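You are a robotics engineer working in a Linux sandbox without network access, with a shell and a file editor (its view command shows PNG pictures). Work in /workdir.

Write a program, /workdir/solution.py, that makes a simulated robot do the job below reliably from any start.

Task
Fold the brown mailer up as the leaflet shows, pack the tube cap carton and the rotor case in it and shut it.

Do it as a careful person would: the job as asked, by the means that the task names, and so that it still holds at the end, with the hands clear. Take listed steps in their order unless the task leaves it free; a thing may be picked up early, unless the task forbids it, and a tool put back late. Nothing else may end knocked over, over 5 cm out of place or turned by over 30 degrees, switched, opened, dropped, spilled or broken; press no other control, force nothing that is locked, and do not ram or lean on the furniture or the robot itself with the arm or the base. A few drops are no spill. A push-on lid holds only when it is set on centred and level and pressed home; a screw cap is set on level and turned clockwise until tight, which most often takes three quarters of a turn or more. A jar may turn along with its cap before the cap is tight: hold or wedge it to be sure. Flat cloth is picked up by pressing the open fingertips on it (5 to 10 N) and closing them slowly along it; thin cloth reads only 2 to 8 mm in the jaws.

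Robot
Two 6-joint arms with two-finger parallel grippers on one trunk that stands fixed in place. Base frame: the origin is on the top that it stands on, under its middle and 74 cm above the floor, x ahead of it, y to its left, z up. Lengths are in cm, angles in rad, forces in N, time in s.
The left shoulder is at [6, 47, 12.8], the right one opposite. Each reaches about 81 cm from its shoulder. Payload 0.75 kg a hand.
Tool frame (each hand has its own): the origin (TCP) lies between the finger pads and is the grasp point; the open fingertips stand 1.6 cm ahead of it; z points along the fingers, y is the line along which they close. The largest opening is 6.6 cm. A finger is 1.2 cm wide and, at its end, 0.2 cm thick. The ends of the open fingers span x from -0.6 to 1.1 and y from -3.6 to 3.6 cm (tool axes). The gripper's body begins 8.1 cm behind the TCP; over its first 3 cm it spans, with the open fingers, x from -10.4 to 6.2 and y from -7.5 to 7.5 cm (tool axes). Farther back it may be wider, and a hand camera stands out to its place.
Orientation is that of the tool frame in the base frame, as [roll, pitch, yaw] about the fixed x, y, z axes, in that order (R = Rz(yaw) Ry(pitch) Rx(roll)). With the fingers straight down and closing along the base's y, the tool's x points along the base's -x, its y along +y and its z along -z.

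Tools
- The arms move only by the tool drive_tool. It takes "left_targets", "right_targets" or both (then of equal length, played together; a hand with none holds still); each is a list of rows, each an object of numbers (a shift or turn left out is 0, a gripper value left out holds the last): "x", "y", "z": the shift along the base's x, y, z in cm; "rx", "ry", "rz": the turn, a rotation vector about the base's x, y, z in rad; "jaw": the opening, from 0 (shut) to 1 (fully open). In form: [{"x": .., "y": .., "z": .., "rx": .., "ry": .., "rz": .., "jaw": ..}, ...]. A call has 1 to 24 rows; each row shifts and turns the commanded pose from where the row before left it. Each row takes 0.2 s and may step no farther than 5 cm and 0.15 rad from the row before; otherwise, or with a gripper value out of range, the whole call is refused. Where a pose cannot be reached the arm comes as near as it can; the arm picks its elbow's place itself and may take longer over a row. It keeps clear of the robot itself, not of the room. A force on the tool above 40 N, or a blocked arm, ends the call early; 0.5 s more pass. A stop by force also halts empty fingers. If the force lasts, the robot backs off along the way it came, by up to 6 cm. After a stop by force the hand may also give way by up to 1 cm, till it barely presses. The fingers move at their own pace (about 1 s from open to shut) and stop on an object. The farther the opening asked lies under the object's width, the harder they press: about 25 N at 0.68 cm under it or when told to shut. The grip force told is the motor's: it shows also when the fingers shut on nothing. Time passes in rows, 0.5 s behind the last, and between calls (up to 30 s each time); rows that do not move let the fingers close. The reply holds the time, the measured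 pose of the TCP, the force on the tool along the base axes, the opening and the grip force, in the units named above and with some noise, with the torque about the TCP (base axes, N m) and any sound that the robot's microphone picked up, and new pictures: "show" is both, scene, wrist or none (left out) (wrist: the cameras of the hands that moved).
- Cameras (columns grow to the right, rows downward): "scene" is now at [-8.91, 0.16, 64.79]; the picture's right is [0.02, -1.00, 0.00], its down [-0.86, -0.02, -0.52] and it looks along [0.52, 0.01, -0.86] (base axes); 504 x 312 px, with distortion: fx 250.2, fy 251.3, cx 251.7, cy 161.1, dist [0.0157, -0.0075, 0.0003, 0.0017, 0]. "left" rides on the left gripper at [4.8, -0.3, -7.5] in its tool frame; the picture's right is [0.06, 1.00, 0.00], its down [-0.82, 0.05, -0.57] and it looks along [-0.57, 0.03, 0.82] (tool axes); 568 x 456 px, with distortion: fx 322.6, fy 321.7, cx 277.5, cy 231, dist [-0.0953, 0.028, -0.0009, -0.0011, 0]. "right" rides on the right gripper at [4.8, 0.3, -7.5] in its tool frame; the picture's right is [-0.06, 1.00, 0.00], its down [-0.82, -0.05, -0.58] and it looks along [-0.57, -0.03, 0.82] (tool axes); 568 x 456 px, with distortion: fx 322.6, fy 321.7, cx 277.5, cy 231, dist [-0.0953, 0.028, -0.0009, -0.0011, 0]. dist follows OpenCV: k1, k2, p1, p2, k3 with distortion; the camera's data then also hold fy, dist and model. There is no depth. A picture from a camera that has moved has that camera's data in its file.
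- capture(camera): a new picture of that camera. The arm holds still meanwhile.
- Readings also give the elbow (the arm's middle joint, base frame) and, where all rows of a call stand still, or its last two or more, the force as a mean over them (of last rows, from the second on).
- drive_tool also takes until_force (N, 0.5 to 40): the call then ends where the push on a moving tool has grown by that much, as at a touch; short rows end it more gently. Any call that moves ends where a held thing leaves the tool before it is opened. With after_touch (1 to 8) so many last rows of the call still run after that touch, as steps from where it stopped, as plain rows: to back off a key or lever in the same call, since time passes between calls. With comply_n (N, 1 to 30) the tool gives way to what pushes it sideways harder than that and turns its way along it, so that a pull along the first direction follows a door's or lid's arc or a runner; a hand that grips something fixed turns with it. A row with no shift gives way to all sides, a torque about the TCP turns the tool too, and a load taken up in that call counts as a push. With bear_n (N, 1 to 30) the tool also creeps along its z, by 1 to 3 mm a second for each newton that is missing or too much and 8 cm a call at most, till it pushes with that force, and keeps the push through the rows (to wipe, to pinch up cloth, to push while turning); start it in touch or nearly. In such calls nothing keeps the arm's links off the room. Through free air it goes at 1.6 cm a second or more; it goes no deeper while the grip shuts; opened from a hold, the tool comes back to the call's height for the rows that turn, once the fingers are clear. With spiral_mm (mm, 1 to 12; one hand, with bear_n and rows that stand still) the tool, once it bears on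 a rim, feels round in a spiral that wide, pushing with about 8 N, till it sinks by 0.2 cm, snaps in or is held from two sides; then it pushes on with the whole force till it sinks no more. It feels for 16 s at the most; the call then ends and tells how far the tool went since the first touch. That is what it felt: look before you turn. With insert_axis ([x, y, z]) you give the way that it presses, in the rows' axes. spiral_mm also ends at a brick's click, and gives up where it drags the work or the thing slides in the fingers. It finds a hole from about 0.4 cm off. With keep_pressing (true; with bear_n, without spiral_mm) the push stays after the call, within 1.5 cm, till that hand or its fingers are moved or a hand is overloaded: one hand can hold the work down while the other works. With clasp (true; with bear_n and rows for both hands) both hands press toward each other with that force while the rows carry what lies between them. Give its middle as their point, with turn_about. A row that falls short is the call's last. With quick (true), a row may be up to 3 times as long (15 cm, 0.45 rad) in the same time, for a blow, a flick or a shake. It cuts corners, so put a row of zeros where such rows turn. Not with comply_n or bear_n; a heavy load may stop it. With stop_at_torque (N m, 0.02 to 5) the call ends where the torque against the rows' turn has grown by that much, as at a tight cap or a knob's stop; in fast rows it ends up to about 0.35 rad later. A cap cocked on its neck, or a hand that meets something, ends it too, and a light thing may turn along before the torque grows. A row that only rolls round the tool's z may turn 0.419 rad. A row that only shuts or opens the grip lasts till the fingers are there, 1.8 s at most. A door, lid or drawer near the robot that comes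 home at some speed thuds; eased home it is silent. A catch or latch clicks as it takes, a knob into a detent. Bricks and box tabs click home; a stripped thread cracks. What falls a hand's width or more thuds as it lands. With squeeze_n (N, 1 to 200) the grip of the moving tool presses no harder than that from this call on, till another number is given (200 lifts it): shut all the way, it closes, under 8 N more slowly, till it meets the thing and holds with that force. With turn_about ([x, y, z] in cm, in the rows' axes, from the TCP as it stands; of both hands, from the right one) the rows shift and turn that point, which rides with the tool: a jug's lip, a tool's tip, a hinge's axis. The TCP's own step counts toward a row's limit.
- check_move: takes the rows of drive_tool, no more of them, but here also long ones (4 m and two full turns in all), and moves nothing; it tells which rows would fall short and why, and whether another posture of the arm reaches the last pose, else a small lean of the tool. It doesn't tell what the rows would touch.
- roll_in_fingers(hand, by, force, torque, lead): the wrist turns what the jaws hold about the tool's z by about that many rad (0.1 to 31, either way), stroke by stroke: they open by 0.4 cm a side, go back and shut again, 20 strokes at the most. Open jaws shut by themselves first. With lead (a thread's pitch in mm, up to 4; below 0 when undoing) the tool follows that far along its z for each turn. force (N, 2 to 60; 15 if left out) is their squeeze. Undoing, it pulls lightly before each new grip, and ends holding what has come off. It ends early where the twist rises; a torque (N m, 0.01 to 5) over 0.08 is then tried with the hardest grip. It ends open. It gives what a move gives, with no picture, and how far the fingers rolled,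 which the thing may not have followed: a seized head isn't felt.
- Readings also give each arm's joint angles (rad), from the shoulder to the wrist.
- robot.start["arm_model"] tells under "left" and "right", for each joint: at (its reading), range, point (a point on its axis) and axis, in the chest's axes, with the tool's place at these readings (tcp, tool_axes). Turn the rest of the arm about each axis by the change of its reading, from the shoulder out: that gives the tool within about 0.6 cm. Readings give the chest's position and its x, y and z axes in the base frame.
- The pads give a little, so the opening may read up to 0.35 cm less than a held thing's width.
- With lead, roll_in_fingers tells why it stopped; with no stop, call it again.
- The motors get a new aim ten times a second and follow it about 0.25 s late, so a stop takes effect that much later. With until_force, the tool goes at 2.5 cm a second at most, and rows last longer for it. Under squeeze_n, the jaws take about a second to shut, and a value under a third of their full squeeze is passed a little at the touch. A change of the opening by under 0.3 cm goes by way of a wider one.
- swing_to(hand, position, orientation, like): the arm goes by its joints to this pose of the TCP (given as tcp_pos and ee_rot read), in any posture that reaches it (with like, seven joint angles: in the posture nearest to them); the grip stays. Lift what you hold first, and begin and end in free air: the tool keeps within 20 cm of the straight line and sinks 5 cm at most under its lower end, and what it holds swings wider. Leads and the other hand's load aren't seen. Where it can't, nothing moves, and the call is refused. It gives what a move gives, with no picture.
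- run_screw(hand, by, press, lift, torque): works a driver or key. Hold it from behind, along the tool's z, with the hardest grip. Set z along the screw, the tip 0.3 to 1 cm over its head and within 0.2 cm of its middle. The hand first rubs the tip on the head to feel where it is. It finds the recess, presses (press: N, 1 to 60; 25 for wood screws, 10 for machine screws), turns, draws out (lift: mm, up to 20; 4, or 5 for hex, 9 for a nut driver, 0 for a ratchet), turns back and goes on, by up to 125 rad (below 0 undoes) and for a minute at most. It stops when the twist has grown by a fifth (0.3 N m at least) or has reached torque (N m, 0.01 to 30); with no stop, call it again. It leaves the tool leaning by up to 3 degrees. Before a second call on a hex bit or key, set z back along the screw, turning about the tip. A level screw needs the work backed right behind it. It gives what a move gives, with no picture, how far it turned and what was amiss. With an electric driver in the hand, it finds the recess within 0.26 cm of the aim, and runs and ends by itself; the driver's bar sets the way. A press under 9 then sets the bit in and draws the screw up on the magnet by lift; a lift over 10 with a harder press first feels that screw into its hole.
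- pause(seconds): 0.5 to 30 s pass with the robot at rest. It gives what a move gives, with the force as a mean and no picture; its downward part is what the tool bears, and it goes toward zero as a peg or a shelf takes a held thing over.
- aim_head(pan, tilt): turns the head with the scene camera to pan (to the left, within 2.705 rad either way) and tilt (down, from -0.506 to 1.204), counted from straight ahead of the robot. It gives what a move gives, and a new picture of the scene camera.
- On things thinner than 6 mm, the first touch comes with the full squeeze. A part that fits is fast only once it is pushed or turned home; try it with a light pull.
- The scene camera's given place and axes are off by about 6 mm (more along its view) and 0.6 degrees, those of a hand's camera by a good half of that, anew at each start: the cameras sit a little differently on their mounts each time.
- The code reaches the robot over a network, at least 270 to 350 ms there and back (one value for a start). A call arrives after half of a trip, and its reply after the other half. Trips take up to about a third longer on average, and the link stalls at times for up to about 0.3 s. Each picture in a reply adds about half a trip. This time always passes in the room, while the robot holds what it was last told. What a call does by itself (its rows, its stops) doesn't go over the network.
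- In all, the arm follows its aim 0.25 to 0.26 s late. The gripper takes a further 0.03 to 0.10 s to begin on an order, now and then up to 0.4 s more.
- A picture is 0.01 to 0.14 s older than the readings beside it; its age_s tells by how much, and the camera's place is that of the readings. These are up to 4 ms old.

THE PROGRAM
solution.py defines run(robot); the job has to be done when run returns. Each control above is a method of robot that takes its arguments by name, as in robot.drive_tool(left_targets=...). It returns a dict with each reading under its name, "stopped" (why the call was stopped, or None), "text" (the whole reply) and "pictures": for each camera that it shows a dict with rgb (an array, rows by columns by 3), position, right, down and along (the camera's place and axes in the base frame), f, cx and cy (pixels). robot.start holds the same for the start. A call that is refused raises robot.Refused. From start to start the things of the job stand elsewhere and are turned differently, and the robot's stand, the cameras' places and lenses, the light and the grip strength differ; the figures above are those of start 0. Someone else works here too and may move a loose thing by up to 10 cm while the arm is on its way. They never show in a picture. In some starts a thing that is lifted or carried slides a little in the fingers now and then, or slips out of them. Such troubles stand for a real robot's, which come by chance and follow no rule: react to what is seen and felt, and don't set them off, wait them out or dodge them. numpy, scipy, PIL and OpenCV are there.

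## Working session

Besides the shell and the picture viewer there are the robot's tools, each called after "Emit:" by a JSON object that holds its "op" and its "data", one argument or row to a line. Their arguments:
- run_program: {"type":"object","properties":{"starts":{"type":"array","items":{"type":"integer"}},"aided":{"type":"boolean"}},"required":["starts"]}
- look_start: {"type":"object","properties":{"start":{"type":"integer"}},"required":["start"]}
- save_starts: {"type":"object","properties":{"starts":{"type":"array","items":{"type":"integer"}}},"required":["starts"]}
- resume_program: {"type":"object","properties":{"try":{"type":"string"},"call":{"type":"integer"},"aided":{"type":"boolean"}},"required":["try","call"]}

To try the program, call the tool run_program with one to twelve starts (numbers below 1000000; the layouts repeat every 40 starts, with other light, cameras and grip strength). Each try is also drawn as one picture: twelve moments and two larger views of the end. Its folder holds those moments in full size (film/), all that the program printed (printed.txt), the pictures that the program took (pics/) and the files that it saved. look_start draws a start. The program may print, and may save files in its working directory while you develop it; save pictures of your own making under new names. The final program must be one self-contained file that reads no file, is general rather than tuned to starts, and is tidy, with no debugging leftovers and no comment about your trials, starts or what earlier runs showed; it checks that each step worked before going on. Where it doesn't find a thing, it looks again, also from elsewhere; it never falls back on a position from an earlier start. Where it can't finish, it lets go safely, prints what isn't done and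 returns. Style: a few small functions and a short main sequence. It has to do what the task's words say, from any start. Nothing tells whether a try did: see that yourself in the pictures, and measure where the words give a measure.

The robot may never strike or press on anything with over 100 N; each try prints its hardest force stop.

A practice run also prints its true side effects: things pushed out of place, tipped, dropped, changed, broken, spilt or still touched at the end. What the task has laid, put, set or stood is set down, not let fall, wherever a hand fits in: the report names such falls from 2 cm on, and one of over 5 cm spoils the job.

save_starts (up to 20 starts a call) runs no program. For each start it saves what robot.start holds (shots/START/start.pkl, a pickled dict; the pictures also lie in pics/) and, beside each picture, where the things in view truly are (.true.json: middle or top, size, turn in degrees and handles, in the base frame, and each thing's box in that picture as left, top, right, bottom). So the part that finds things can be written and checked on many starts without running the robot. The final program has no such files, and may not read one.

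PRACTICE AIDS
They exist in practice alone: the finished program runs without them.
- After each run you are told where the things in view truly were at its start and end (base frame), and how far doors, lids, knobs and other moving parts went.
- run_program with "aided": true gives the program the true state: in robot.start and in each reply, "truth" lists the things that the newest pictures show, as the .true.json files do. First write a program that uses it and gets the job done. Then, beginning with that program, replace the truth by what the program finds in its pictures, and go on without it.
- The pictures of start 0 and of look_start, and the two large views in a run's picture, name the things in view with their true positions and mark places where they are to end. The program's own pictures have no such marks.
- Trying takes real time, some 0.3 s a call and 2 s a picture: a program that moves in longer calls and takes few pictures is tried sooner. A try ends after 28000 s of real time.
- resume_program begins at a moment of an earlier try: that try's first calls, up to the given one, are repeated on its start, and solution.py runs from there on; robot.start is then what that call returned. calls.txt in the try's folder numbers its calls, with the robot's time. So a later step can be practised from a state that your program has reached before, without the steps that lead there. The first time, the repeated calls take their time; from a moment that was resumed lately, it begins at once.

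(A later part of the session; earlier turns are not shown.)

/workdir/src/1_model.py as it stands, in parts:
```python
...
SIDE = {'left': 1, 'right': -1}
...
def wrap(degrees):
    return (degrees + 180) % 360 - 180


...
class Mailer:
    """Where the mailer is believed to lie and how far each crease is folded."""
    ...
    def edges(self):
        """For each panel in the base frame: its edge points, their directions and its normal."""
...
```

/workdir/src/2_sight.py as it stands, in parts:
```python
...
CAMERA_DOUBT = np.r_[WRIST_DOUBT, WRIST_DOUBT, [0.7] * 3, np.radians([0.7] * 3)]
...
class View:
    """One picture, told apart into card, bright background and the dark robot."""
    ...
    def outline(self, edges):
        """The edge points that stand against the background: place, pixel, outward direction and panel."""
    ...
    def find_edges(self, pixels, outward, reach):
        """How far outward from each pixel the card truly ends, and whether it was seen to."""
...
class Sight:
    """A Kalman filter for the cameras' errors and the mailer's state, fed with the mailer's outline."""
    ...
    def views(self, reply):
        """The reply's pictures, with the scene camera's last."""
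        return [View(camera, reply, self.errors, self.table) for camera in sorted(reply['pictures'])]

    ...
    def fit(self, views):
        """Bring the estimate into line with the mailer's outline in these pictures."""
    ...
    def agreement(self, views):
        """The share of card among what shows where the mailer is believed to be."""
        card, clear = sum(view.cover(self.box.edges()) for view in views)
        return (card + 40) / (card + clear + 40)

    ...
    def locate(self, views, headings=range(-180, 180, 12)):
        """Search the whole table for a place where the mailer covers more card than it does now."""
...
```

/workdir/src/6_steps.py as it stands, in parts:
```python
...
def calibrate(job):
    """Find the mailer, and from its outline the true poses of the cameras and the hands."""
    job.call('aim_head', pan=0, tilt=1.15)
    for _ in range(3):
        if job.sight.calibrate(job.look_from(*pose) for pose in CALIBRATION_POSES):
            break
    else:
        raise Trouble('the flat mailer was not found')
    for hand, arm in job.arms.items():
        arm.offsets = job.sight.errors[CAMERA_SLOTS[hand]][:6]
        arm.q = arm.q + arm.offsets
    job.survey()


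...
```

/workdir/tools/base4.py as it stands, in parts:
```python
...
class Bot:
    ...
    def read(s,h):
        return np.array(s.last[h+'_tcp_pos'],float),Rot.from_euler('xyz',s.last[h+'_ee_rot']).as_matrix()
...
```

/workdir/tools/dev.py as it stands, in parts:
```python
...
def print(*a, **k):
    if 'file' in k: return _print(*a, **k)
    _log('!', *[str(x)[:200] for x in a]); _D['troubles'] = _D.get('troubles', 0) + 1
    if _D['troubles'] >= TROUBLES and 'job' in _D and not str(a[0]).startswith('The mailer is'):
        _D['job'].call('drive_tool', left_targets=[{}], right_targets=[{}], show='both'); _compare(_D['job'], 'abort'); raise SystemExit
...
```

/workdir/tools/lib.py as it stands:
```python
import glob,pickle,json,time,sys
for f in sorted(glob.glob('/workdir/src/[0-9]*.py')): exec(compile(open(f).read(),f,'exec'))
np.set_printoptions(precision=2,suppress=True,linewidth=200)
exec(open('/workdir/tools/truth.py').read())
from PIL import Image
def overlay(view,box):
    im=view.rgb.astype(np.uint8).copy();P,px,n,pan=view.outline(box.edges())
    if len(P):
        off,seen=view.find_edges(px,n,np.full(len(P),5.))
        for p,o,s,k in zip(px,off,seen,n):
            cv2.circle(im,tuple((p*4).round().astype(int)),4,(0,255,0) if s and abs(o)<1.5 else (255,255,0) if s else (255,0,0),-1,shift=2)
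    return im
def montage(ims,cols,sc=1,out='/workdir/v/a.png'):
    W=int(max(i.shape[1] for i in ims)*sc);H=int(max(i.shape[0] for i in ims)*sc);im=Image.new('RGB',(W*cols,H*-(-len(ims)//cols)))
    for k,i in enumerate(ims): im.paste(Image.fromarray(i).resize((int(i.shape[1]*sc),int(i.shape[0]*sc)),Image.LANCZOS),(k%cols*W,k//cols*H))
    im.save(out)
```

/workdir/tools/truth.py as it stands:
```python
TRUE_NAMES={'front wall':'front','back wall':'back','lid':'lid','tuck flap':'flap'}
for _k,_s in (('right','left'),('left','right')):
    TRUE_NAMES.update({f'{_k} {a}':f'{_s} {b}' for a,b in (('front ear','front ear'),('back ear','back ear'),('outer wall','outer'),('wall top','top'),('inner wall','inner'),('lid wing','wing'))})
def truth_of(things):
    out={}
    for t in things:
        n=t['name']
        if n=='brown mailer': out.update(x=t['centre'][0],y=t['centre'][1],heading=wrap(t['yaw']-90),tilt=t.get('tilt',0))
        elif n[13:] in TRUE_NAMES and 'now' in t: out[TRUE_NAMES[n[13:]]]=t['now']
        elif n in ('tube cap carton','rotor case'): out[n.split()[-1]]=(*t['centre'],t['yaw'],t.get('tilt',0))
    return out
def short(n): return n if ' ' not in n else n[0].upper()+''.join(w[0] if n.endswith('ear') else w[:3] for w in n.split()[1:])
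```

```bash
cd /workdir; cat tools/cls.py; cat tools/show.py | head -30; cat tools/calib.py | head -40
```

```text
exec(open('/workdir/tools/lib.py').read())
d=glob.glob(f'/workdir/runs/{sys.argv[1]}')[0];ims=[]
for n in sys.argv[2:]:
    s=pickle.load(open(f'{d}/snap{int(n):03d}.pkl','rb'));b=Mailer();b.state=s['box']
    vs=[View(c,s['reply'],s['errors'],s['table']) for c in sorted(s['reply']['pictures'])]
    ims+=[overlay(v,b) for v in vs]+[(np.stack([v.card,v.clear,0*v.card],-1)*255).astype(np.uint8) for v in vs]
montage(ims,3,.8)
"""show.py RUN n[cams] ... : overlay of the belief at snapshot time; e.g. 17l 18lrs"""
exec(open('/workdir/tools/lib.py').read())
d=glob.glob(f'/workdir/runs/{sys.argv[1]}')[0];ims=[];sc=1;cols=3
for a in sys.argv[2:]:
    if a[0]=='x': sc=float(a[1:]);continue
    if a[0]=='c': cols=int(a[1:]);continue
    n,c=re.match(r'(\d+)(\w*)',a).groups();s=pickle.load(open(f'{d}/snap{int(n):03d}.pkl','rb'));b=Mailer();b.state=s['box']
    for cam in sorted(s['reply']['pictures']):
        if not c or cam[0] in c:
            v=View(cam,s['reply'],s['errors'],s['table']);im=v.rgb.astype(np.uint8) if 'n' in c else overlay(v,b);im=np.ascontiguousarray(im);cv2.putText(im,f'{n}{cam[0]}',(3,14),0,.5,(255,0,0),1);ims.append(im)
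montage(ims,min(cols,len(ims)),sc)
import sys;sys.path.insert(0,'/workdir/tools')
from flat import *
exec(open('/workdir/tools/kin.py').read())
out=pickle.load(open('/workdir/v/flat.pkl','rb'))
def grav(h,q):
    P,R,pts,ax=chain(h,q)
    ms=[((pts[1]+pts[2])/2,0.8,2),((pts[2]+pts[3])/2,0.8,3),(P-12*R[:,2]-1.5*R[:,0],0.9,6)]
    t=np.zeros(6)
    for p,m,n in ms: t[:n]+=np.cross(ax,(p-pts)/100)[:n,2]*-9.81*m
    return t
for run in ('009_start37','009_start10'):
  for h in SIDE:
    D=[o for o in out if o[0]==run and o[1]==h and len(o[7][0])>40]
    pre=[]
    for _,_,r,c,M,x,ps,obs,med,sd in D:
        p=np.array(r[h+'_tcp_pos']);R=Rot.from_euler('xyz',r[h+'_ee_rot']).as_matrix();q=ik(h,p,R,joints(r,h))
        C,Rc=camof(r['pictures'][h]); pre.append((q,R.T@(C-p),R.T@Rc,grav(h,q)))
    mt=np.mean([a[1] for a in pre],0);mR=Rot.from_matrix([a[2] for a in pre]).mean().as_matrix()
    for mode in (0,1):
      def cam(x,k):
        q,_,_,g=pre[k];p,R=fk(h,q+x[:6]+mode*x[15:21]*g)
        C=p+R@(mt+x[6:9]);Rc=R@Rot.from_rotvec(x[9:12]).as_matrix()@mR
        M=D[k][4]@rz(x[14]);return M.T@(C-D[k][3]-[x[12],x[13],0]),M.T@Rc
      def f(x):
        e=[((proj(d[2]['pictures'][h],*cam(x,k),d[7][0])-d[7][3])*d[7][4]).sum(1) for k,d in enumerate(D)]
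        return np.r_[np.concatenate(e),x[:6]*30,x[6:9]*3,x[9:12]*100,x[12:14]*200,x[14]*1000,x[15:]*50]
      s=least_squares(f,np.zeros(21),loss='soft_l1');x=s.x
      E=[]
      for k,d in enumerate(D):
        C,R=cam(x,k);C1,R1=d[6];t=mR.T@(np.array([0,0,1.6])-mt)
        if d[9][:3].max()<0.15:E.append(C+R@t-C1-R1@t)
      print(run,h,len(D),mode,'px',np.median(abs(s.fun)).round(2),'dq',np.degrees(x[:6]),'mount',x[6:9],np.degrees(x[9:12]),'g',np.degrees(x[15:]),'tip sd',np.sqrt(np.mean(np.square(E),0)))
```

```bash
cd /workdir; grep "^   #" runs/079_start4[12]/log.txt | cut -c1-130 | head -8; python3 tools/cls.py 079_start41 9; cp v/a.png v/b.png; python3 - <<'EOF'
exec(open('/workdir/tools/lib.py').read())
ims=[]
for d,n in (('079_start41',3),('079_start79',9),('079_start42',2)):
    s=pickle.load(open(f'runs/{d}/snap{n:03d}.pkl','rb'));b=Mailer();b.state=s['box']
    vs=[View(c,s['reply'],s['errors'],s['table']) for c in sorted(s['reply']['pictures'])]
    ims+=[overlay(v,b) for v in vs]+[(np.stack([v.card,v.clear,0*v.card],-1)*255).astype(np.uint8) for v in vs]
montage(ims,6,.55)
EOF
```

```text
runs/079_start41/log.txt:   #9 follow 0.92 at 16.1,4.6,0 agree 0.92 clear 175 err -2.34,0.03,2.2
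runs/079_start41/log.txt:   #13 follow 0.92 at 16.1,4.7,0 agree 0.92 clear 177 err -2.33,0.06,2.2
runs/079_start41/log.txt:   #14 glance 0.93 at 16.3,4.5,-1 agree 0.92 clear 59 err -2.11,-0.06,1.4
runs/079_start41/log.txt:   #15 follow 0.92 at 16.1,4.7,0 agree 0.92 clear 170 err -2.31,0.09,2.1
runs/079_start41/log.txt:   #17 glance 0.93 at 16.3,4.7,-2 agree 0.92 clear 62 err -2.09,0.11,0.1
runs/079_start41/log.txt:   #18 follow 0.91 at 16.1,4.7,0 agree 0.93 clear 166 err -2.34,0.08,2.1
runs/079_start41/log.txt:   #20 glance 0.93 at 16.2,4.7,-2 agree 0.92 clear 60 err -2.24,0.13,0.3
runs/079_start41/log.txt:   #21 follow 0.92 at 16.1,4.7,0 agree 0.93 clear 164 err -2.33,0.15,2.1
```

View /workdir/v/a.png

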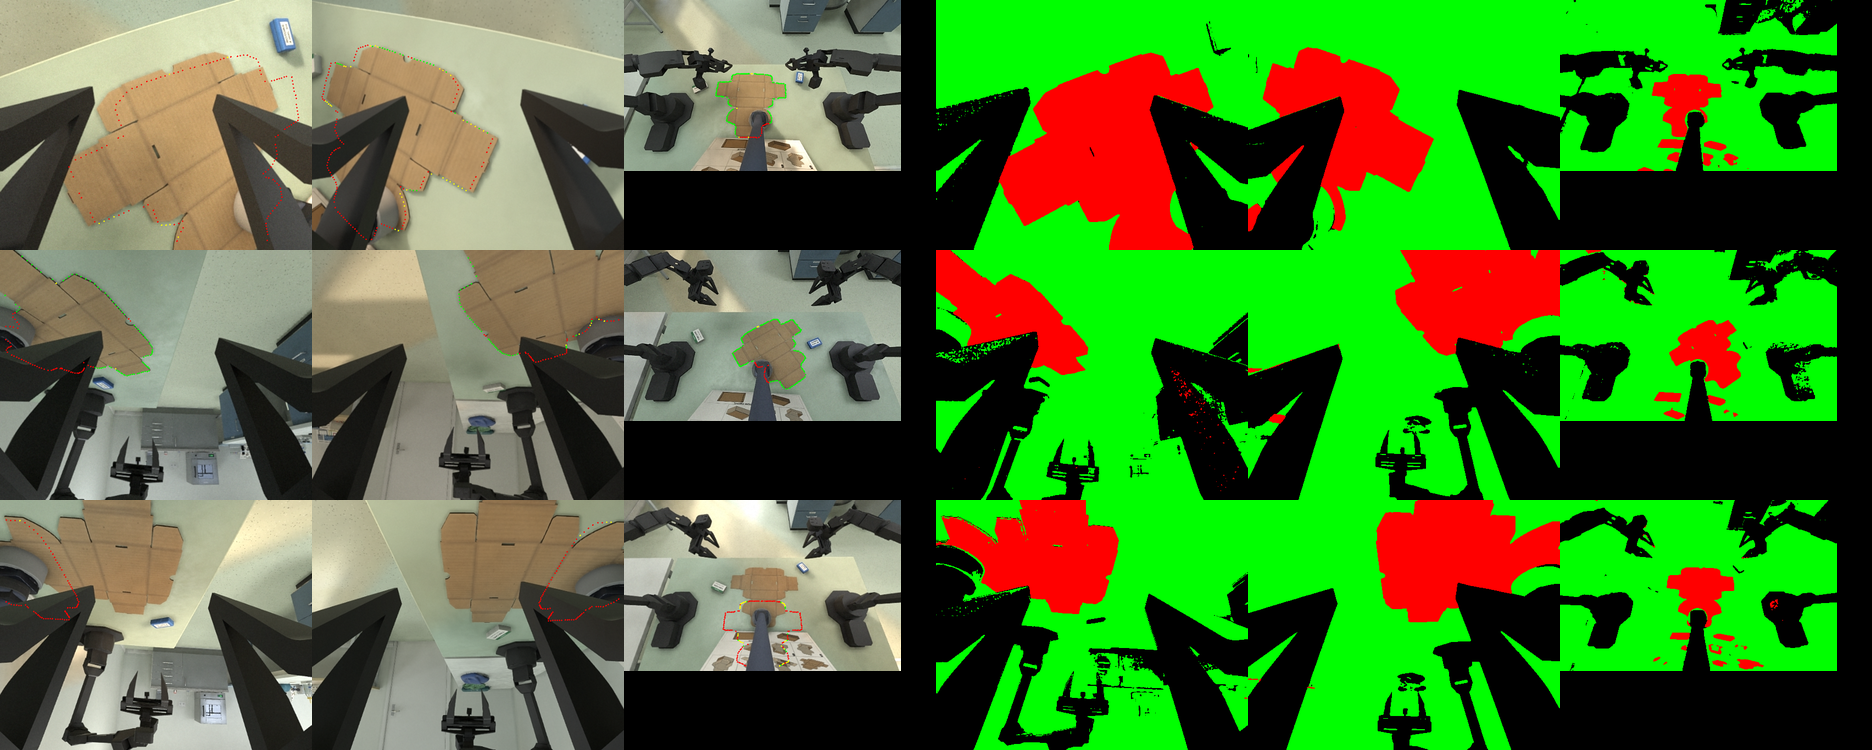

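```bash
cd /workdir; cat > tools/recal.py <<'EOF'
"""recal.py CODE [RUNGLOB] : replay the calibration"""
exec(open('/workdir/tools/lib.py').read())
import multiprocessing as mp
cv2.setNumThreads(1)
exec(open(sys.argv[1]).read())
def residual(sight,replies):
    out=[]
    for r in replies:
        for v in sight.views(r)[:2]:
            P,px,n,_=v.outline(sight.box.edges())
            if len(P)>8:
                off,seen=v.find_edges(px,n,np.full(len(P),25.));out.append((v.camera,np.median(abs(off[seen])) if seen.sum()>5 else 99))
    return [np.median([e for c,e in out if c==h]) for h in SIDE]+[max(e for c,e in out)]
def work(d):
    S=[]
    for n in range(2,9):
        try: s=pickle.load(open(f'{d}/snap{n:03d}.pkl','rb'))
        except FileNotFoundError: return
        if not s['tag'].startswith('look_from') or 'survey' in s['tag']: return
        S.append(s['reply'])
    box=Mailer();sight=Sight(box);t=time.process_time()
    def shots():
        for r in S:
            yield sight.views(r)
            if VERB: T=truth_of(r['truth']);print('   ',np.round([box['x']-T['x'],box['y']-T['y'],wrap(box['heading']-T['heading'])],2),np.degrees(sight.errors[:6]).round(1),np.degrees(sight.errors[12:18]).round(1),sight.errors[24:27].round(1),np.round(residual(sight,[r]),1))
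    ok=sight.calibrate(shots());t=time.process_time()-t
    Ts=[truth_of(r['truth']) for r in S];Ts=[T for T in Ts if 'x' in T];T=Ts[-1]
    return d[5:],ok,np.array([box['x']-T['x'],box['y']-T['y'],wrap(box['heading']-T['heading'])]),np.array(residual(sight,S)),norm(sight.errors/CAMERA_DOUBT),abs(Ts[0]['x']-T['x'])+abs(Ts[0]['y']-T['y']),t
D=sorted(glob.glob('runs/'+(sys.argv+['0[6-9]*'])[2]));VERB=len(D)<4
if VERB: R=[work(d) for d in D]
else:
    with mp.Pool(2) as P: R=P.map(work,D,2)
R=[r for r in R if r]
E=np.array([r[2] for r in R]);print(len(R),'runs; median |err|',np.median(abs(E),0),'res',np.median([r[3] for r in R],0),'norm',np.percentile([r[4] for r in R],[50,90]),'cpu',np.mean([r[6] for r in R]).round(1))
for r in R:
    if VERB or not r[1] or abs(r[2][:2]).max()>1 or r[3][:2].max()>1.5 or r[3][2]>4 or r[4]>7.5: print(r[0],r[1],'err',r[2],'res',r[3],f'norm {r[4]:.1f} moved {r[5]:.1f}')
EOF
python3 tools/recal.py v/A.py '079_start4[12]'; python3 tools/recal.py v/A.py '079_start79'; time python3 tools/recal.py v/A.py
```

```text
    [-1.99  0.53  2.15] [-1.2  2.8  0.1  0.2  4.  -0.1] [ 1.9  0.4  0.3 -0.8  0.6  1.1] [ 1.2  1.3 -0.5] [1.2 0.2 1.2]
    [-2.12  0.18  2.22] [0.5 3.3 1.4 1.6 1.1 0.1] [ 2.3  0.   0.5 -1.   0.4  1.5] [ 1.5  1.4 -0.6] [2.3 0.3 2.3]
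    [-2.16  0.12  2.11] [0.6 3.3 1.1 1.4 1.4 0.3] [ 2.4 -0.4  0.7 -1.3  0.7  1.8] [ 1.5  1.4 -0.6] [13.1  0.7 13.1]
    [-2.25  0.11  2.1 ] [1.  3.  1.3 0.7 1.2 1.1] [ 2.5 -0.2  0.7 -1.3  0.6  1.9] [ 1.5  1.5 -0.6] [8.1 0.6 8.1]
    [-2.3   0.14  2.18] [1.  2.6 1.6 0.5 0.9 1.2] [ 2.5 -0.2  0.6 -1.4  0.7  1.9] [ 1.5  1.5 -0.7] [10.2  0.5 10.2]
    [-2.31  0.16  2.22] [1.1 2.7 1.7 0.7 0.7 1.2] [ 2.6 -0.2  0.5 -1.4  0.7  1.9] [ 1.5  1.5 -0.7] [99.   0.2 99. ]
    [-2.31  0.17  2.22] [1.  2.7 1.7 0.8 0.7 1.1] [ 2.6 -0.1  0.5 -1.4  0.8  1.9] [ 1.5  1.5 -0.7] [10.8  0.7 10.8]
    [-0.09 -0.46  0.13] [-0.6 -0.  -0.3  4.   0.9 -1.7] [ 0.4  0.1 -0.  -0.4  0.2 -1.3] [ 0.8  0.3 -0.7] [0.1 0.1 0.1]
    [-0.31 -0.36 -0.2 ] [-1.3  0.   0.   4.3  1.  -2.8] [ 0.2 -0.2  0.5 -0.3  0.1 -1.2] [ 0.6  0.5 -0.8] [0.2 0.2 0.2]
    [-0.4  -0.03 -0.06] [-1.5 -0.8  0.7  4.3  1.4 -2.9] [ 0.7 -0.1 -0.  -0.8  0.3 -0.5] [ 0.4  0.5 -0.8] [0.6 0.8 0.8]
    [-0.48 -0.18 -0.07] [-1.3 -0.8  0.6  4.1  1.4 -2.6] [ 0.6 -0.   0.2 -0.6  0.2 -0.7] [ 0.5  0.6 -0.8] [0.4 0.3 0.4]
    [-0.51 -0.19 -0.09] [-1.3 -0.7  0.5  4.3  1.4 -2.7] [ 0.6 -0.2  0.3 -0.7  0.1 -0.7] [ 0.5  0.6 -0.8] [0.9 0.3 0.9]
    [-0.48 -0.21 -0.17] [-1.4 -0.5  0.4  4.3  1.5 -2.8] [ 0.6 -0.4  0.3 -0.9  0.2 -0.5] [ 0.5  0.6 -0.8] [0.4 0.4 0.4]
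    [-0.47 -0.2  -0.16] [-1.4 -0.4  0.3  4.3  1.5 -2.8] [ 0.6 -0.4  0.3 -0.9  0.2 -0.5] [ 0.5  0.6 -0.8] [1.1 0.5 1.1]
2 runs; median |err| [1.39 0.19 1.19] res [ 5.73  0.52 50.06] norm [5.4  6.63] cpu 1.6
079_start41 True err [-2.31  0.17  2.22] res [10.57  0.57 99.  ] norm 6.9 moved 0.0
079_start42 False err [-0.47 -0.2  -0.16] res [0.89 0.47 1.13] norm 3.9 moved 0.0
    [-1.34 -0.22 -1.05] [ 1.7  0.1 -0.4 -1.4  2.1  1.9] [ 0.2  0.9 -2.   0.9  3.9  4.9] [-0.   0.8  0. ] [0.1 0.7 0.7]
    [-2.07 -0.06 -1.49] [ 2.   0.   0.2 -1.1  2.   1.5] [ 1.9  1.3 -0.4  0.6  1.2  5.5] [-0.3  1.3 -0.3] [0.1 1.3 1.3]
    [-1.57  0.1  -0.88] [ 1.5 -0.   0.3 -1.3  1.9  1.7] [ 1.8  2.6 -1.4  0.5  0.3  4.7] [-0.2  1.  -0.1] [0.4 1.6 1.6]
    [-1.57  0.08 -0.83] [ 1.5  0.   0.3 -1.3  1.7  1.7] [ 1.8  2.6 -1.3  0.5  0.2  4.6] [-0.2  1.  -0.1] [ 0.5 11.9 11.9]
    [-1.56  0.03 -0.79] [ 1.5 -0.   0.3 -1.3  1.7  1.7] [ 1.7  2.4 -1.1  0.6  0.2  4.5] [-0.1  1.  -0.1] [0.7 9.2 9.2]
    [-1.36  0.04 -0.56] [ 1.3 -0.1  0.3 -1.4  1.7  1.8] [ 1.3  2.9 -1.3  1.6  0.3  3.2] [-0.1  0.8  0. ] [0.2 0.7 0.7]
    [-1.33  0.04 -0.51] [ 1.2  0.   0.2 -1.3  1.8  1.8] [ 1.2  2.8 -1.3  1.6  0.3  3.1] [-0.1  0.8  0. ] [0.5 5.7 5.7]
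1 runs; median |err| [1.33 0.04 0.51] res [ 0.48  2.01 10.89] norm [6.79 6.79] cpu 1.5
079_start79 True err [-1.33  0.04 -0.51] res [ 0.48  2.01 10.89] norm 6.8 moved 0.0
97 runs; median |err| [0.26 0.13 0.53] res [0.55 0.55 1.28] norm [3.95 5.15] cpu 1.2
069_start15 True err [ 0.15 -0.13  0.51] res [0.41 1.73 2.91] norm 4.5 moved 0.0
079_start41 True err [-2.31  0.17  2.22] res [10.57  0.57 99.  ] norm 6.9 moved 0.0
079_start42 False err [-0.47 -0.2  -0.16] res [0.89 0.47 1.13] norm 3.9 moved 0.0
079_start72 True err [-1.04 -0.04  0.35] res [0.72 0.33 1.05] norm 4.1 moved 0.0
079_start79 True err [-1.33  0.04 -0.51] res [ 0.48  2.01 10.89] norm 6.8 moved 0.0
real	1m19.354s
user	2m25.685s
sys	0m2.706s
```

```bash
cd /workdir; cat > v/V1.py <<'EOF'
def cal(self, shots):
    self.errors = np.zeros(len(CAMERA_DOUBT))
    self.covariance = np.diag(np.r_[CAMERA_DOUBT, np.zeros(len(self.box.state))] ** 2)
    shots = list(shots); scene = shots[-1][-1]
    self.locate([scene]); self.fit([scene])
    views = [view for *wrists, _ in shots for view in wrists]
    self.fit(views)
    if VERB: print(np.degrees(self.errors[:6]),self.errors[6:9],np.degrees(self.errors[9:12]),'\n',np.degrees(self.errors[12:18]),self.errors[18:21],np.degrees(self.errors[21:24]),'\n',self.errors[24:27],np.degrees(self.errors[27:]),[round(self.agreement(s[:2]),2) for s in shots],self.agreement([scene]))
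    return True
Sight.calibrate = cal
EOF
sed -i 's/if VERB: T=truth_of/if VERB and "A.py" in sys.argv[1]: T=truth_of/' tools/recal.py
python3 tools/recal.py v/V1.py '079_start4[12]'; python3 tools/recal.py v/V1.py '079_start79'; time python3 tools/recal.py v/V1.py
```

```text
[ 1.67  0.24 -0.33 -4.45  0.14 -1.06] [-0.05 -0.09  0.6 ] [-0.06 -0.14 -0.05] 
 [ 0.33  0.54 -0.44 -1.39  1.03  1.93] [ 0.03 -0.08  0.14] [ 0.02 -0.14 -0.04] 
 [0.71 0.09 0.19] [0.33 1.11 0.2 ] [np.float64(0.92), np.float64(0.96), np.float64(0.92), np.float64(0.94), np.float64(0.99), np.float64(0.98), np.float64(0.92)] 0.8915299900716966
[-1.47 -0.39  0.29  4.36  1.54 -2.89] [-0.01  0.13 -0.  ] [-0.08  0.03  0.13] 
 [ 0.54 -0.35  0.28 -0.88  0.2  -0.58] [0.3  0.26 0.4 ] [-0.16  0.06 -0.01] 
 [ 0.51  0.57 -0.83] [-0.33  0.32  0.18] [np.float64(0.94), np.float64(0.93), np.float64(0.86), np.float64(0.9), np.float64(0.93), np.float64(0.98), np.float64(0.78)] 0.890123541412239
2 runs; median |err| [0.26 0.16 0.12] res [0.59 0.56 1.07] norm [3.97 4.06] cpu 1.4
079_start41 True err [-0.09  0.09 -0.06] res [0.31 0.74 1.03] norm 4.1 moved 0.0
079_start42 True err [-0.44 -0.23 -0.17] res [0.88 0.38 1.1 ] norm 3.9 moved 0.0
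[ 0.21  0.24 -0.08 -1.33  1.86  1.88] [-0.39  0.35  0.12] [-0.07  0.06  0.05] 
 [ 0.17 -0.17 -0.01  1.74 -0.24 -0.41] [ 0.11  0.01 -0.04] [-0.42  0.19  0.09] 
 [0.31 0.14 0.39] [-0.48 -0.12 -0.28] [np.float64(0.92), np.float64(0.96), np.float64(0.95), np.float64(0.96), np.float64(0.99), np.float64(0.98), np.float64(0.95)] 0.9212977906861987
1 runs; median |err| [0.35 0.1  0.64] res [0.34 0.35 0.99] norm [2.86 2.86] cpu 1.4
079_start79 True err [-0.35  0.1   0.64] res [0.34 0.35 0.99] norm 2.9 moved 0.0
97 runs; median |err| [0.23 0.14 0.54] res [0.48 0.49 1.3 ] norm [3.93 5.15] cpu 1.2
079_start72 True err [-1.05 -0.04  0.38] res [0.63 0.37 1.05] norm 4.1 moved 0.0
real	1m16.518s
user	2m24.861s
sys	0m1.498s
```

```bash
cd /workdir; wc -l src/*.py; cat v/V1.py; cat src/2_sight.py
```

```text
  300 src/1_model.py
  262 src/2_sight.py
   53 src/3_items.py
  180 src/4_moves.py
  154 src/5_skills.py
  286 src/6_steps.py
  147 src/7_packing.py
   64 src/8_main.py
 1446 total
def cal(self, shots):
    self.errors = np.zeros(len(CAMERA_DOUBT))
    self.covariance = np.diag(np.r_[CAMERA_DOUBT, np.zeros(len(self.box.state))] ** 2)
    shots = list(shots); scene = shots[-1][-1]
    self.locate([scene]); self.fit([scene])
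    views = [view for *wrists, _ in shots for view in wrists]
    self.fit(views)
    if VERB: print(np.degrees(self.errors[:6]),self.errors[6:9],np.degrees(self.errors[9:12]),'\n',np.degrees(self.errors[12:18]),self.errors[18:21],np.degrees(self.errors[21:24]),'\n',self.errors[24:27],np.degrees(self.errors[27:]),[round(self.agreement(s[:2]),2) for s in shots],self.agreement([scene]))
    return True
Sight.calibrate = cal


# ---------------------------------------------------------------- seeing

# What each camera's given pose may be off by: joint offsets, then shift and turn on its mount.
WRIST_DOUBT = np.r_[np.radians([1, 1, 1, 2.5, 2.5, 2.5]), [0.3] * 3, np.radians([0.4] * 3)]
CAMERA_DOUBT = np.r_[WRIST_DOUBT, WRIST_DOUBT, [0.7] * 3, np.radians([0.7] * 3)]
CAMERA_SLOTS = {'left': slice(0, 12), 'right': slice(12, 24), 'scene': slice(24, 30)}
PICTURE_DOUBT = np.r_[[0.04] * 3, np.radians([0.1] * 3)]
MOVED_BY = np.array([[True] * 3 + [fold in lineage(name) for fold in FOLDS] for name in PANELS])


def sample(image, pixels):
    """The image's values at these pixels, zero outside it."""
    flat = pixels.reshape(-1, pixels.shape[-2], 2).astype(np.float32)
    return cv2.remap(image, flat, None, cv2.INTER_LINEAR).reshape(pixels.shape[:-1] + image.shape[2:])


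class View:
    """One picture, told apart into card, bright background and the dark robot."""

    def __init__(self, camera, reply, errors, table):
        self.camera, self.lens = camera, reply['pictures'][camera]
        self.rgb = self.lens['rgb'].astype(np.float32)
        origin = np.array(self.lens['position'], float)
        axes = Rotation.from_matrix(np.column_stack([self.lens[k] for k in ('right', 'down', 'along')])).as_matrix()
        self.mount = origin, axes
        if camera in SIDE:
            self.q = read_joints(reply, camera)
            place, rotation = read_pose(reply, camera)
            self.mount = (origin - place) @ rotation, rotation.T @ axes
        self.correct(errors)
        smooth = cv2.GaussianBlur(self.rgb, (0, 0), 0.8) + 6
        tint = np.log(smooth[..., :1] / smooth[..., 1:])
        light = smooth[..., 1] / np.percentile(smooth[::4, ::4, 1], 90)
        if camera not in table:
            table[camera] = self.table_tint(tint, light)
        self.tint, self.light = tint - table[camera], light
        redder, warmer = np.moveaxis(self.tint, -1, 0)
        self.card = np.float32((warmer > np.interp(light, [0.6, 0.78], [0.21, 0.28]))
                               & (redder > np.interp(warmer, [0.25, 0.4], [0.09, 0.03])))
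        self.clear = (1 - self.card) * (light > np.select([warmer < -0.07, redder < 0.03], [0.55, 0.27], 0.42))

    def table_tint(self, tint, light):
        """The colour of the table, which is the greenest of the bright things at its level."""
        ground = np.stack(np.meshgrid(np.arange(-5, 30), np.arange(-40, 40), [0]), -1).reshape(-1, 3)
        pixels = self.project(ground)
        tints = sample(tint, pixels)[self.shows(pixels) & (sample(light, pixels) > 0.6)]
        return np.median(tints[tints[:, 0] < np.percentile(tints[:, 0], 10) + 0.06], axis=0)

    def correct(self, errors):
        """Put the camera where these errors say it is, and note how each of them moves it."""
        error = errors[CAMERA_SLOTS[self.camera]]
        origin, axes = self.mount
        twists = []
        if self.camera in SIDE:
            place, rotation, points, joints = chain(self.camera, self.q + error[:6])
            origin, axes = place + rotation @ origin, rotation @ axes
            twists = [np.hstack([joints, np.cross(points, joints)])]
        self.origin, self.axes = origin + axes @ error[-6:-3], axes @ spin(error[-3:])
        self.twists = np.vstack(twists + [np.hstack([0 * axes, axes.T]),
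                                          np.hstack([axes.T, np.cross(self.origin, axes.T)])])

    def project(self, points):
        """The pixels of points in the base frame; far outside the picture for those behind the lens."""
        seen = (points - self.origin) @ self.axes
        x, y = (np.clip(seen[..., i] / np.maximum(seen[..., 2], 1), -3, 3) for i in (0, 1))
        k1, k2, p1, p2, _ = self.lens['dist']
        r2 = x * x + y * y
        gain = 1 + k1 * np.minimum(r2, 2) + k2 * np.minimum(r2, 2) ** 2
        column = self.lens['f'] * (x * gain + 2 * p1 * x * y + p2 * (r2 + 2 * x * x)) + self.lens['cx']
        row = self.lens['fy'] * (y * gain + 2 * p2 * x * y + p1 * (r2 + 2 * y * y)) + self.lens['cy']
        return np.where(seen[..., 2:] > 1, np.stack([column, row], -1), -1e5)

    def shows(self, pixels, margin=2):
        return np.all((pixels > margin) & (pixels < np.array(self.rgb.shape[1::-1]) - 1 - margin), axis=-1)

    def silhouette(self, edges):
        mask = np.zeros(self.card.shape, np.uint8)
        slabs = [np.vstack([points + HALF_CARD * normal, points - HALF_CARD * normal]) for points, _, normal in edges]
        for pixels in np.split(self.project(np.vstack(slabs)), np.cumsum([len(slab) for slab in slabs])[:-1]):
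            pixels = pixels[pixels[:, 0] > -1e4]
            if len(pixels) > 2:
                cv2.fillConvexPoly(mask, cv2.convexHull((pixels * 8).astype(np.int32)), 1, shift=3)
        return mask

    def cover(self, edges):
        """How many square cm of card, and of background, show where the mailer is believed to be."""
        mask = self.silhouette(edges)
        scale = (norm(20 * U - self.origin) / self.lens['f']) ** 2
        return np.array([cv2.mean(kind, mask)[0] for kind in (self.card, self.clear)]) * cv2.countNonZero(mask) * scale

    def outline(self, edges):
        """The edge points that stand against the background: place, pixel, outward direction and panel."""
        points, directions = (np.vstack([edge[i] for edge in edges] * 2) for i in (0, 1))
        panels = np.concatenate([[i] * len(edge[0]) for i, edge in enumerate(edges)] * 2)
        normals = np.array([edge[2] for edge in edges])[panels] * HALF_CARD
        pixels = self.project(points)
        along = self.project(points + 0.1 * directions) - pixels
        length = norm(along, axis=1, keepdims=True)
        outward = along[:, ::-1] * [1, -1] / (length + 1e-9) * np.repeat([1, -1], len(points) // 2)[:, None]
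        points = points + normals * np.sign(np.sum((self.project(points + normals) - pixels) * outward, 1))[:, None]
        pixels = self.project(points)
        beyond = sample(self.silhouette(edges), pixels[:, None] + np.array([[2.5], [4], [7]]) * outward[:, None])
        free = ~beyond.any(1) & (length[:, 0] > 0.12) & self.shows(pixels, 8)
        return points[free], pixels[free], outward[free], panels[free]

    def find_edges(self, pixels, outward, reach):
        """How far outward from each pixel the card truly ends, and whether it was seen to."""
        steps = np.arange(-int(reach.max()) - 8, int(reach.max()) + 9.)
        lines = pixels[:, None] + steps[:, None] * outward[:, None]
        aside = 1.5 * outward[:, None, ::-1] * [1, -1]
        colour = sum(sample(self.rgb, lines + k * aside) for k in (-1, 0, 1)) / 3
        contrast = norm(np.gradient(colour, axis=1), axis=2)
        inside = np.roll(uniform_filter1d(sample(self.card, lines), 5, axis=1), 3, 1)
        outside = np.roll(uniform_filter1d(sample(self.clear, lines), 5, axis=1), -4, 1)
        peak = (contrast >= np.roll(contrast, 1, 1)) & (contrast > np.roll(contrast, -1, 1))
        near = abs(steps) <= reach[:, None]
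        score = contrast * (peak & near & (inside > 0.35) & (outside > 0.85)) / (1 + (steps / reach[:, None]) ** 2)
        rows, best = np.arange(len(pixels)), np.clip(score.argmax(1), 1, len(steps) - 2)
        before, top, after = (contrast[rows, best + k] for k in (-1, 0, 1))
        return steps[best] + 0.5 * (before - after) / (before - 2 * top + after - 1e-6), score.max(1) > 3


class Sight:
    """A Kalman filter for the cameras' errors and the mailer's state, fed with the mailer's outline."""

    def __init__(self, box):
        self.box, self.table = box, {}
        self.slots = {name: len(CAMERA_DOUBT) + i for i, name in enumerate(box.state)}
        self.errors = self.covariance = None

    def views(self, reply):
        """The reply's pictures, with the scene camera's last."""
        return [View(camera, reply, self.errors, self.table) for camera in sorted(reply['pictures'])]

    def doubt(self, names, amount):
        for name in names:
            self.covariance[self.slots[name], self.slots[name]] += amount ** 2

    def doubt_place(self, amount):
        self.doubt('xy', amount)
        self.doubt(['heading'], 4 * amount)

    def evidence(self, view, narrowing):
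        """The normal equations that one picture gives for the whole state."""
        points, pixels, outward, panels = view.outline(self.box.edges())
        if len(points) < 8:
            return 0 * self.covariance, 0 * self.covariance[0]
        slope = np.stack([np.sum((view.project(points + 0.01 * axis) - pixels) * outward, 1) for axis in (U, V, Z)], 1)
        wrench = 100 * np.hstack([np.cross(points, slope), slope])
        rows = np.zeros((len(points), len(self.covariance)))
        rows[:, CAMERA_SLOTS[view.camera]] = -wrench @ view.twists.T
        rows[:, len(self.errors):] = wrench @ self.box.twists().T * MOVED_BY[panels]
        noise = np.hypot(0.7, 0.05 * norm(wrench[:, 3:], axis=1))
        spread = np.sqrt(np.sum(rows @ self.covariance * rows, 1))
        reach = np.minimum(3 * spread, 60) * narrowing + 3 * noise
        offset, seen = view.find_edges(pixels, outward, reach)
        weight = seen / (noise ** 2 + (reach - 3 * noise) ** 2 / 9) / (1 + (offset / (0.4 * reach)) ** 2)
        shake = wrench @ view.twists[-6:].T * PICTURE_DOUBT
        weighted = weight[:, None] * shake
        left = rows.T * weight - rows.T @ weighted @ np.linalg.solve(np.eye(6) + shake.T @ weighted, weighted.T)
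        return left @ rows, left @ offset

    def fit(self, views):
        """Bring the estimate into line with the mailer's outline in these pictures."""
        prior = now = np.r_[self.errors, list(self.box.state.values())]
        for narrowing in (1, 0.7, 0.45, 0.25, 0.12, 0.05, 0, 0):
            for view in views:
                view.correct(self.errors)
            information, pull = map(sum, zip(*[self.evidence(view, narrowing) for view in views]))
            gain = np.eye(len(now)) + self.covariance @ information
            now = now + np.linalg.solve(gain, self.covariance @ pull + prior - now)
            self.errors = now[:len(self.errors)]
            self.box.state.update(zip(self.box.state, now[len(self.errors):]))
        self.covariance = np.linalg.solve(gain, self.covariance)

    def agreement(self, views):
        """The share of card among what shows where the mailer is believed to be."""
        card, clear = sum(view.cover(self.box.edges()) for view in views)
        return (card + 40) / (card + clear + 40)

    def scan(self, views, name, values, caution=0):
        """Give one entry of the state that of these values which covers the most card."""
        believed, scores = self.box[name], {}
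        for value in [believed, *values]:
            self.box.state[name] = value
            edges = self.box.edges()
            card, clear = sum(view.cover(edges) for view in views)
            scores[value] = card - clear - caution * (clear + 0.3 * min(abs(value - believed), 30))
        self.box.state[name] = max(scores, key=scores.get)
        return max(scores.values())

    def settle(self, views, strides=(2, 1, 0.5)):
        """Shift and turn the estimate till it covers the card."""
        for stride in strides:
            for name, size in (('x', stride), ('y', stride), ('heading', 4 * stride)):
                score = self.scan(views, name, self.box[name] + size * np.array([-1, 1]))
        return score

    def locate(self, views, headings=range(-180, 180, 12)):
        """Search the whole table for a place where the mailer covers more card than it does now."""
        box, scene = self.box, views[-1]
        pixels = scene.project(np.stack(np.meshgrid(np.arange(-20, 61), np.arange(-30, 31), 0, indexing='ij'), -1)[:, :, 0])
        seen = sample(scene.card - scene.clear, pixels)
        found, guesses = [(self.settle(views) + 10, box['x'], box['y'], box['heading'])], []
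        for heading in headings:
            box.set(x=20, y=0, heading=heading)
            shape = sample(scene.silhouette(box.edges()), pixels).astype(np.float32)
            match = cv2.filter2D(seen, -1, shape, borderType=cv2.BORDER_CONSTANT)[24:57, 10:51]
            x, y = np.unravel_index(match.argmax(), match.shape)
            guesses.append((match.max(), x + 4., y - 20., heading))
        for _, x, y, heading in sorted(guesses)[-4:]:
            box.set(x=x, y=y, heading=heading)
            found.append((self.settle(views), box['x'], box['y'], box['heading']))
        box.set(**dict(zip(('x', 'y', 'heading'), max(found)[1:])))
        self.doubt_place(1.5)

    def calibrate(self, shots):
        """Learn the cameras' errors from several sets of views of the flat blank; tell whether they agree."""
        self.errors = np.zeros(len(CAMERA_DOUBT))
        self.covariance = np.diag(np.r_[CAMERA_DOUBT, np.zeros(len(self.box.state))] ** 2)
        usual = np.inf
        for *wrists, scene in shots:
            if self.agreement([scene]) < usual - 0.04:
                self.locate([scene])
                self.fit([scene])
            self.fit(wrists)
            scene.correct(self.errors)
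            usual = self.agreement([scene])
        return min(usual, self.agreement(wrists)) > 0.8

    def refit(self, views, folds, amount):
        """Fit the mailer alone, with a doubt of `amount` cm in its place and most of all in these folds."""
        self.covariance = 0 * self.covariance
        self.doubt_place(amount)
        self.doubt(['front', 'back', 'lid', 'flap', 'left wing', 'right wing'], 3 * amount)
        self.doubt(folds, 12 * amount)
        self.fit(views)

    def follow(self, views, folds):
        """Measure the mailer after a step that may have moved it, and left these folds at any angle."""
        box, believed, lost, found = self.box, dict(self.box.state), self.agreement(views) < 0.88, {}
        for share in (1, 0.5) if lost and folds else (1,):
            box.state.update(believed, **{name: share * believed[name] for name in folds})
            if lost:
                self.locate(views, believed['heading'] + np.arange(-60, 61, 12))
            for _ in range(2):
                for name in folds:
                    self.scan(views, name, np.arange(-48, 130, 6), caution=1)
                score = self.settle(views)
            found[score + 50 * share] = dict(box.state)
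        box.state.update(found[max(found)])
        self.refit(views, folds, 0.5)
        for side in SIDE:
            if self.box.latched(side):
                self.box.set(side, outer=90, top=90, inner=90, front_ear=90, back_ear=90)

    def glance(self, views, folds):
        if self.agreement(views) < 0.62:
            raise Trouble('the mailer is not where it was')
        self.refit(views, folds, 0.25)
```

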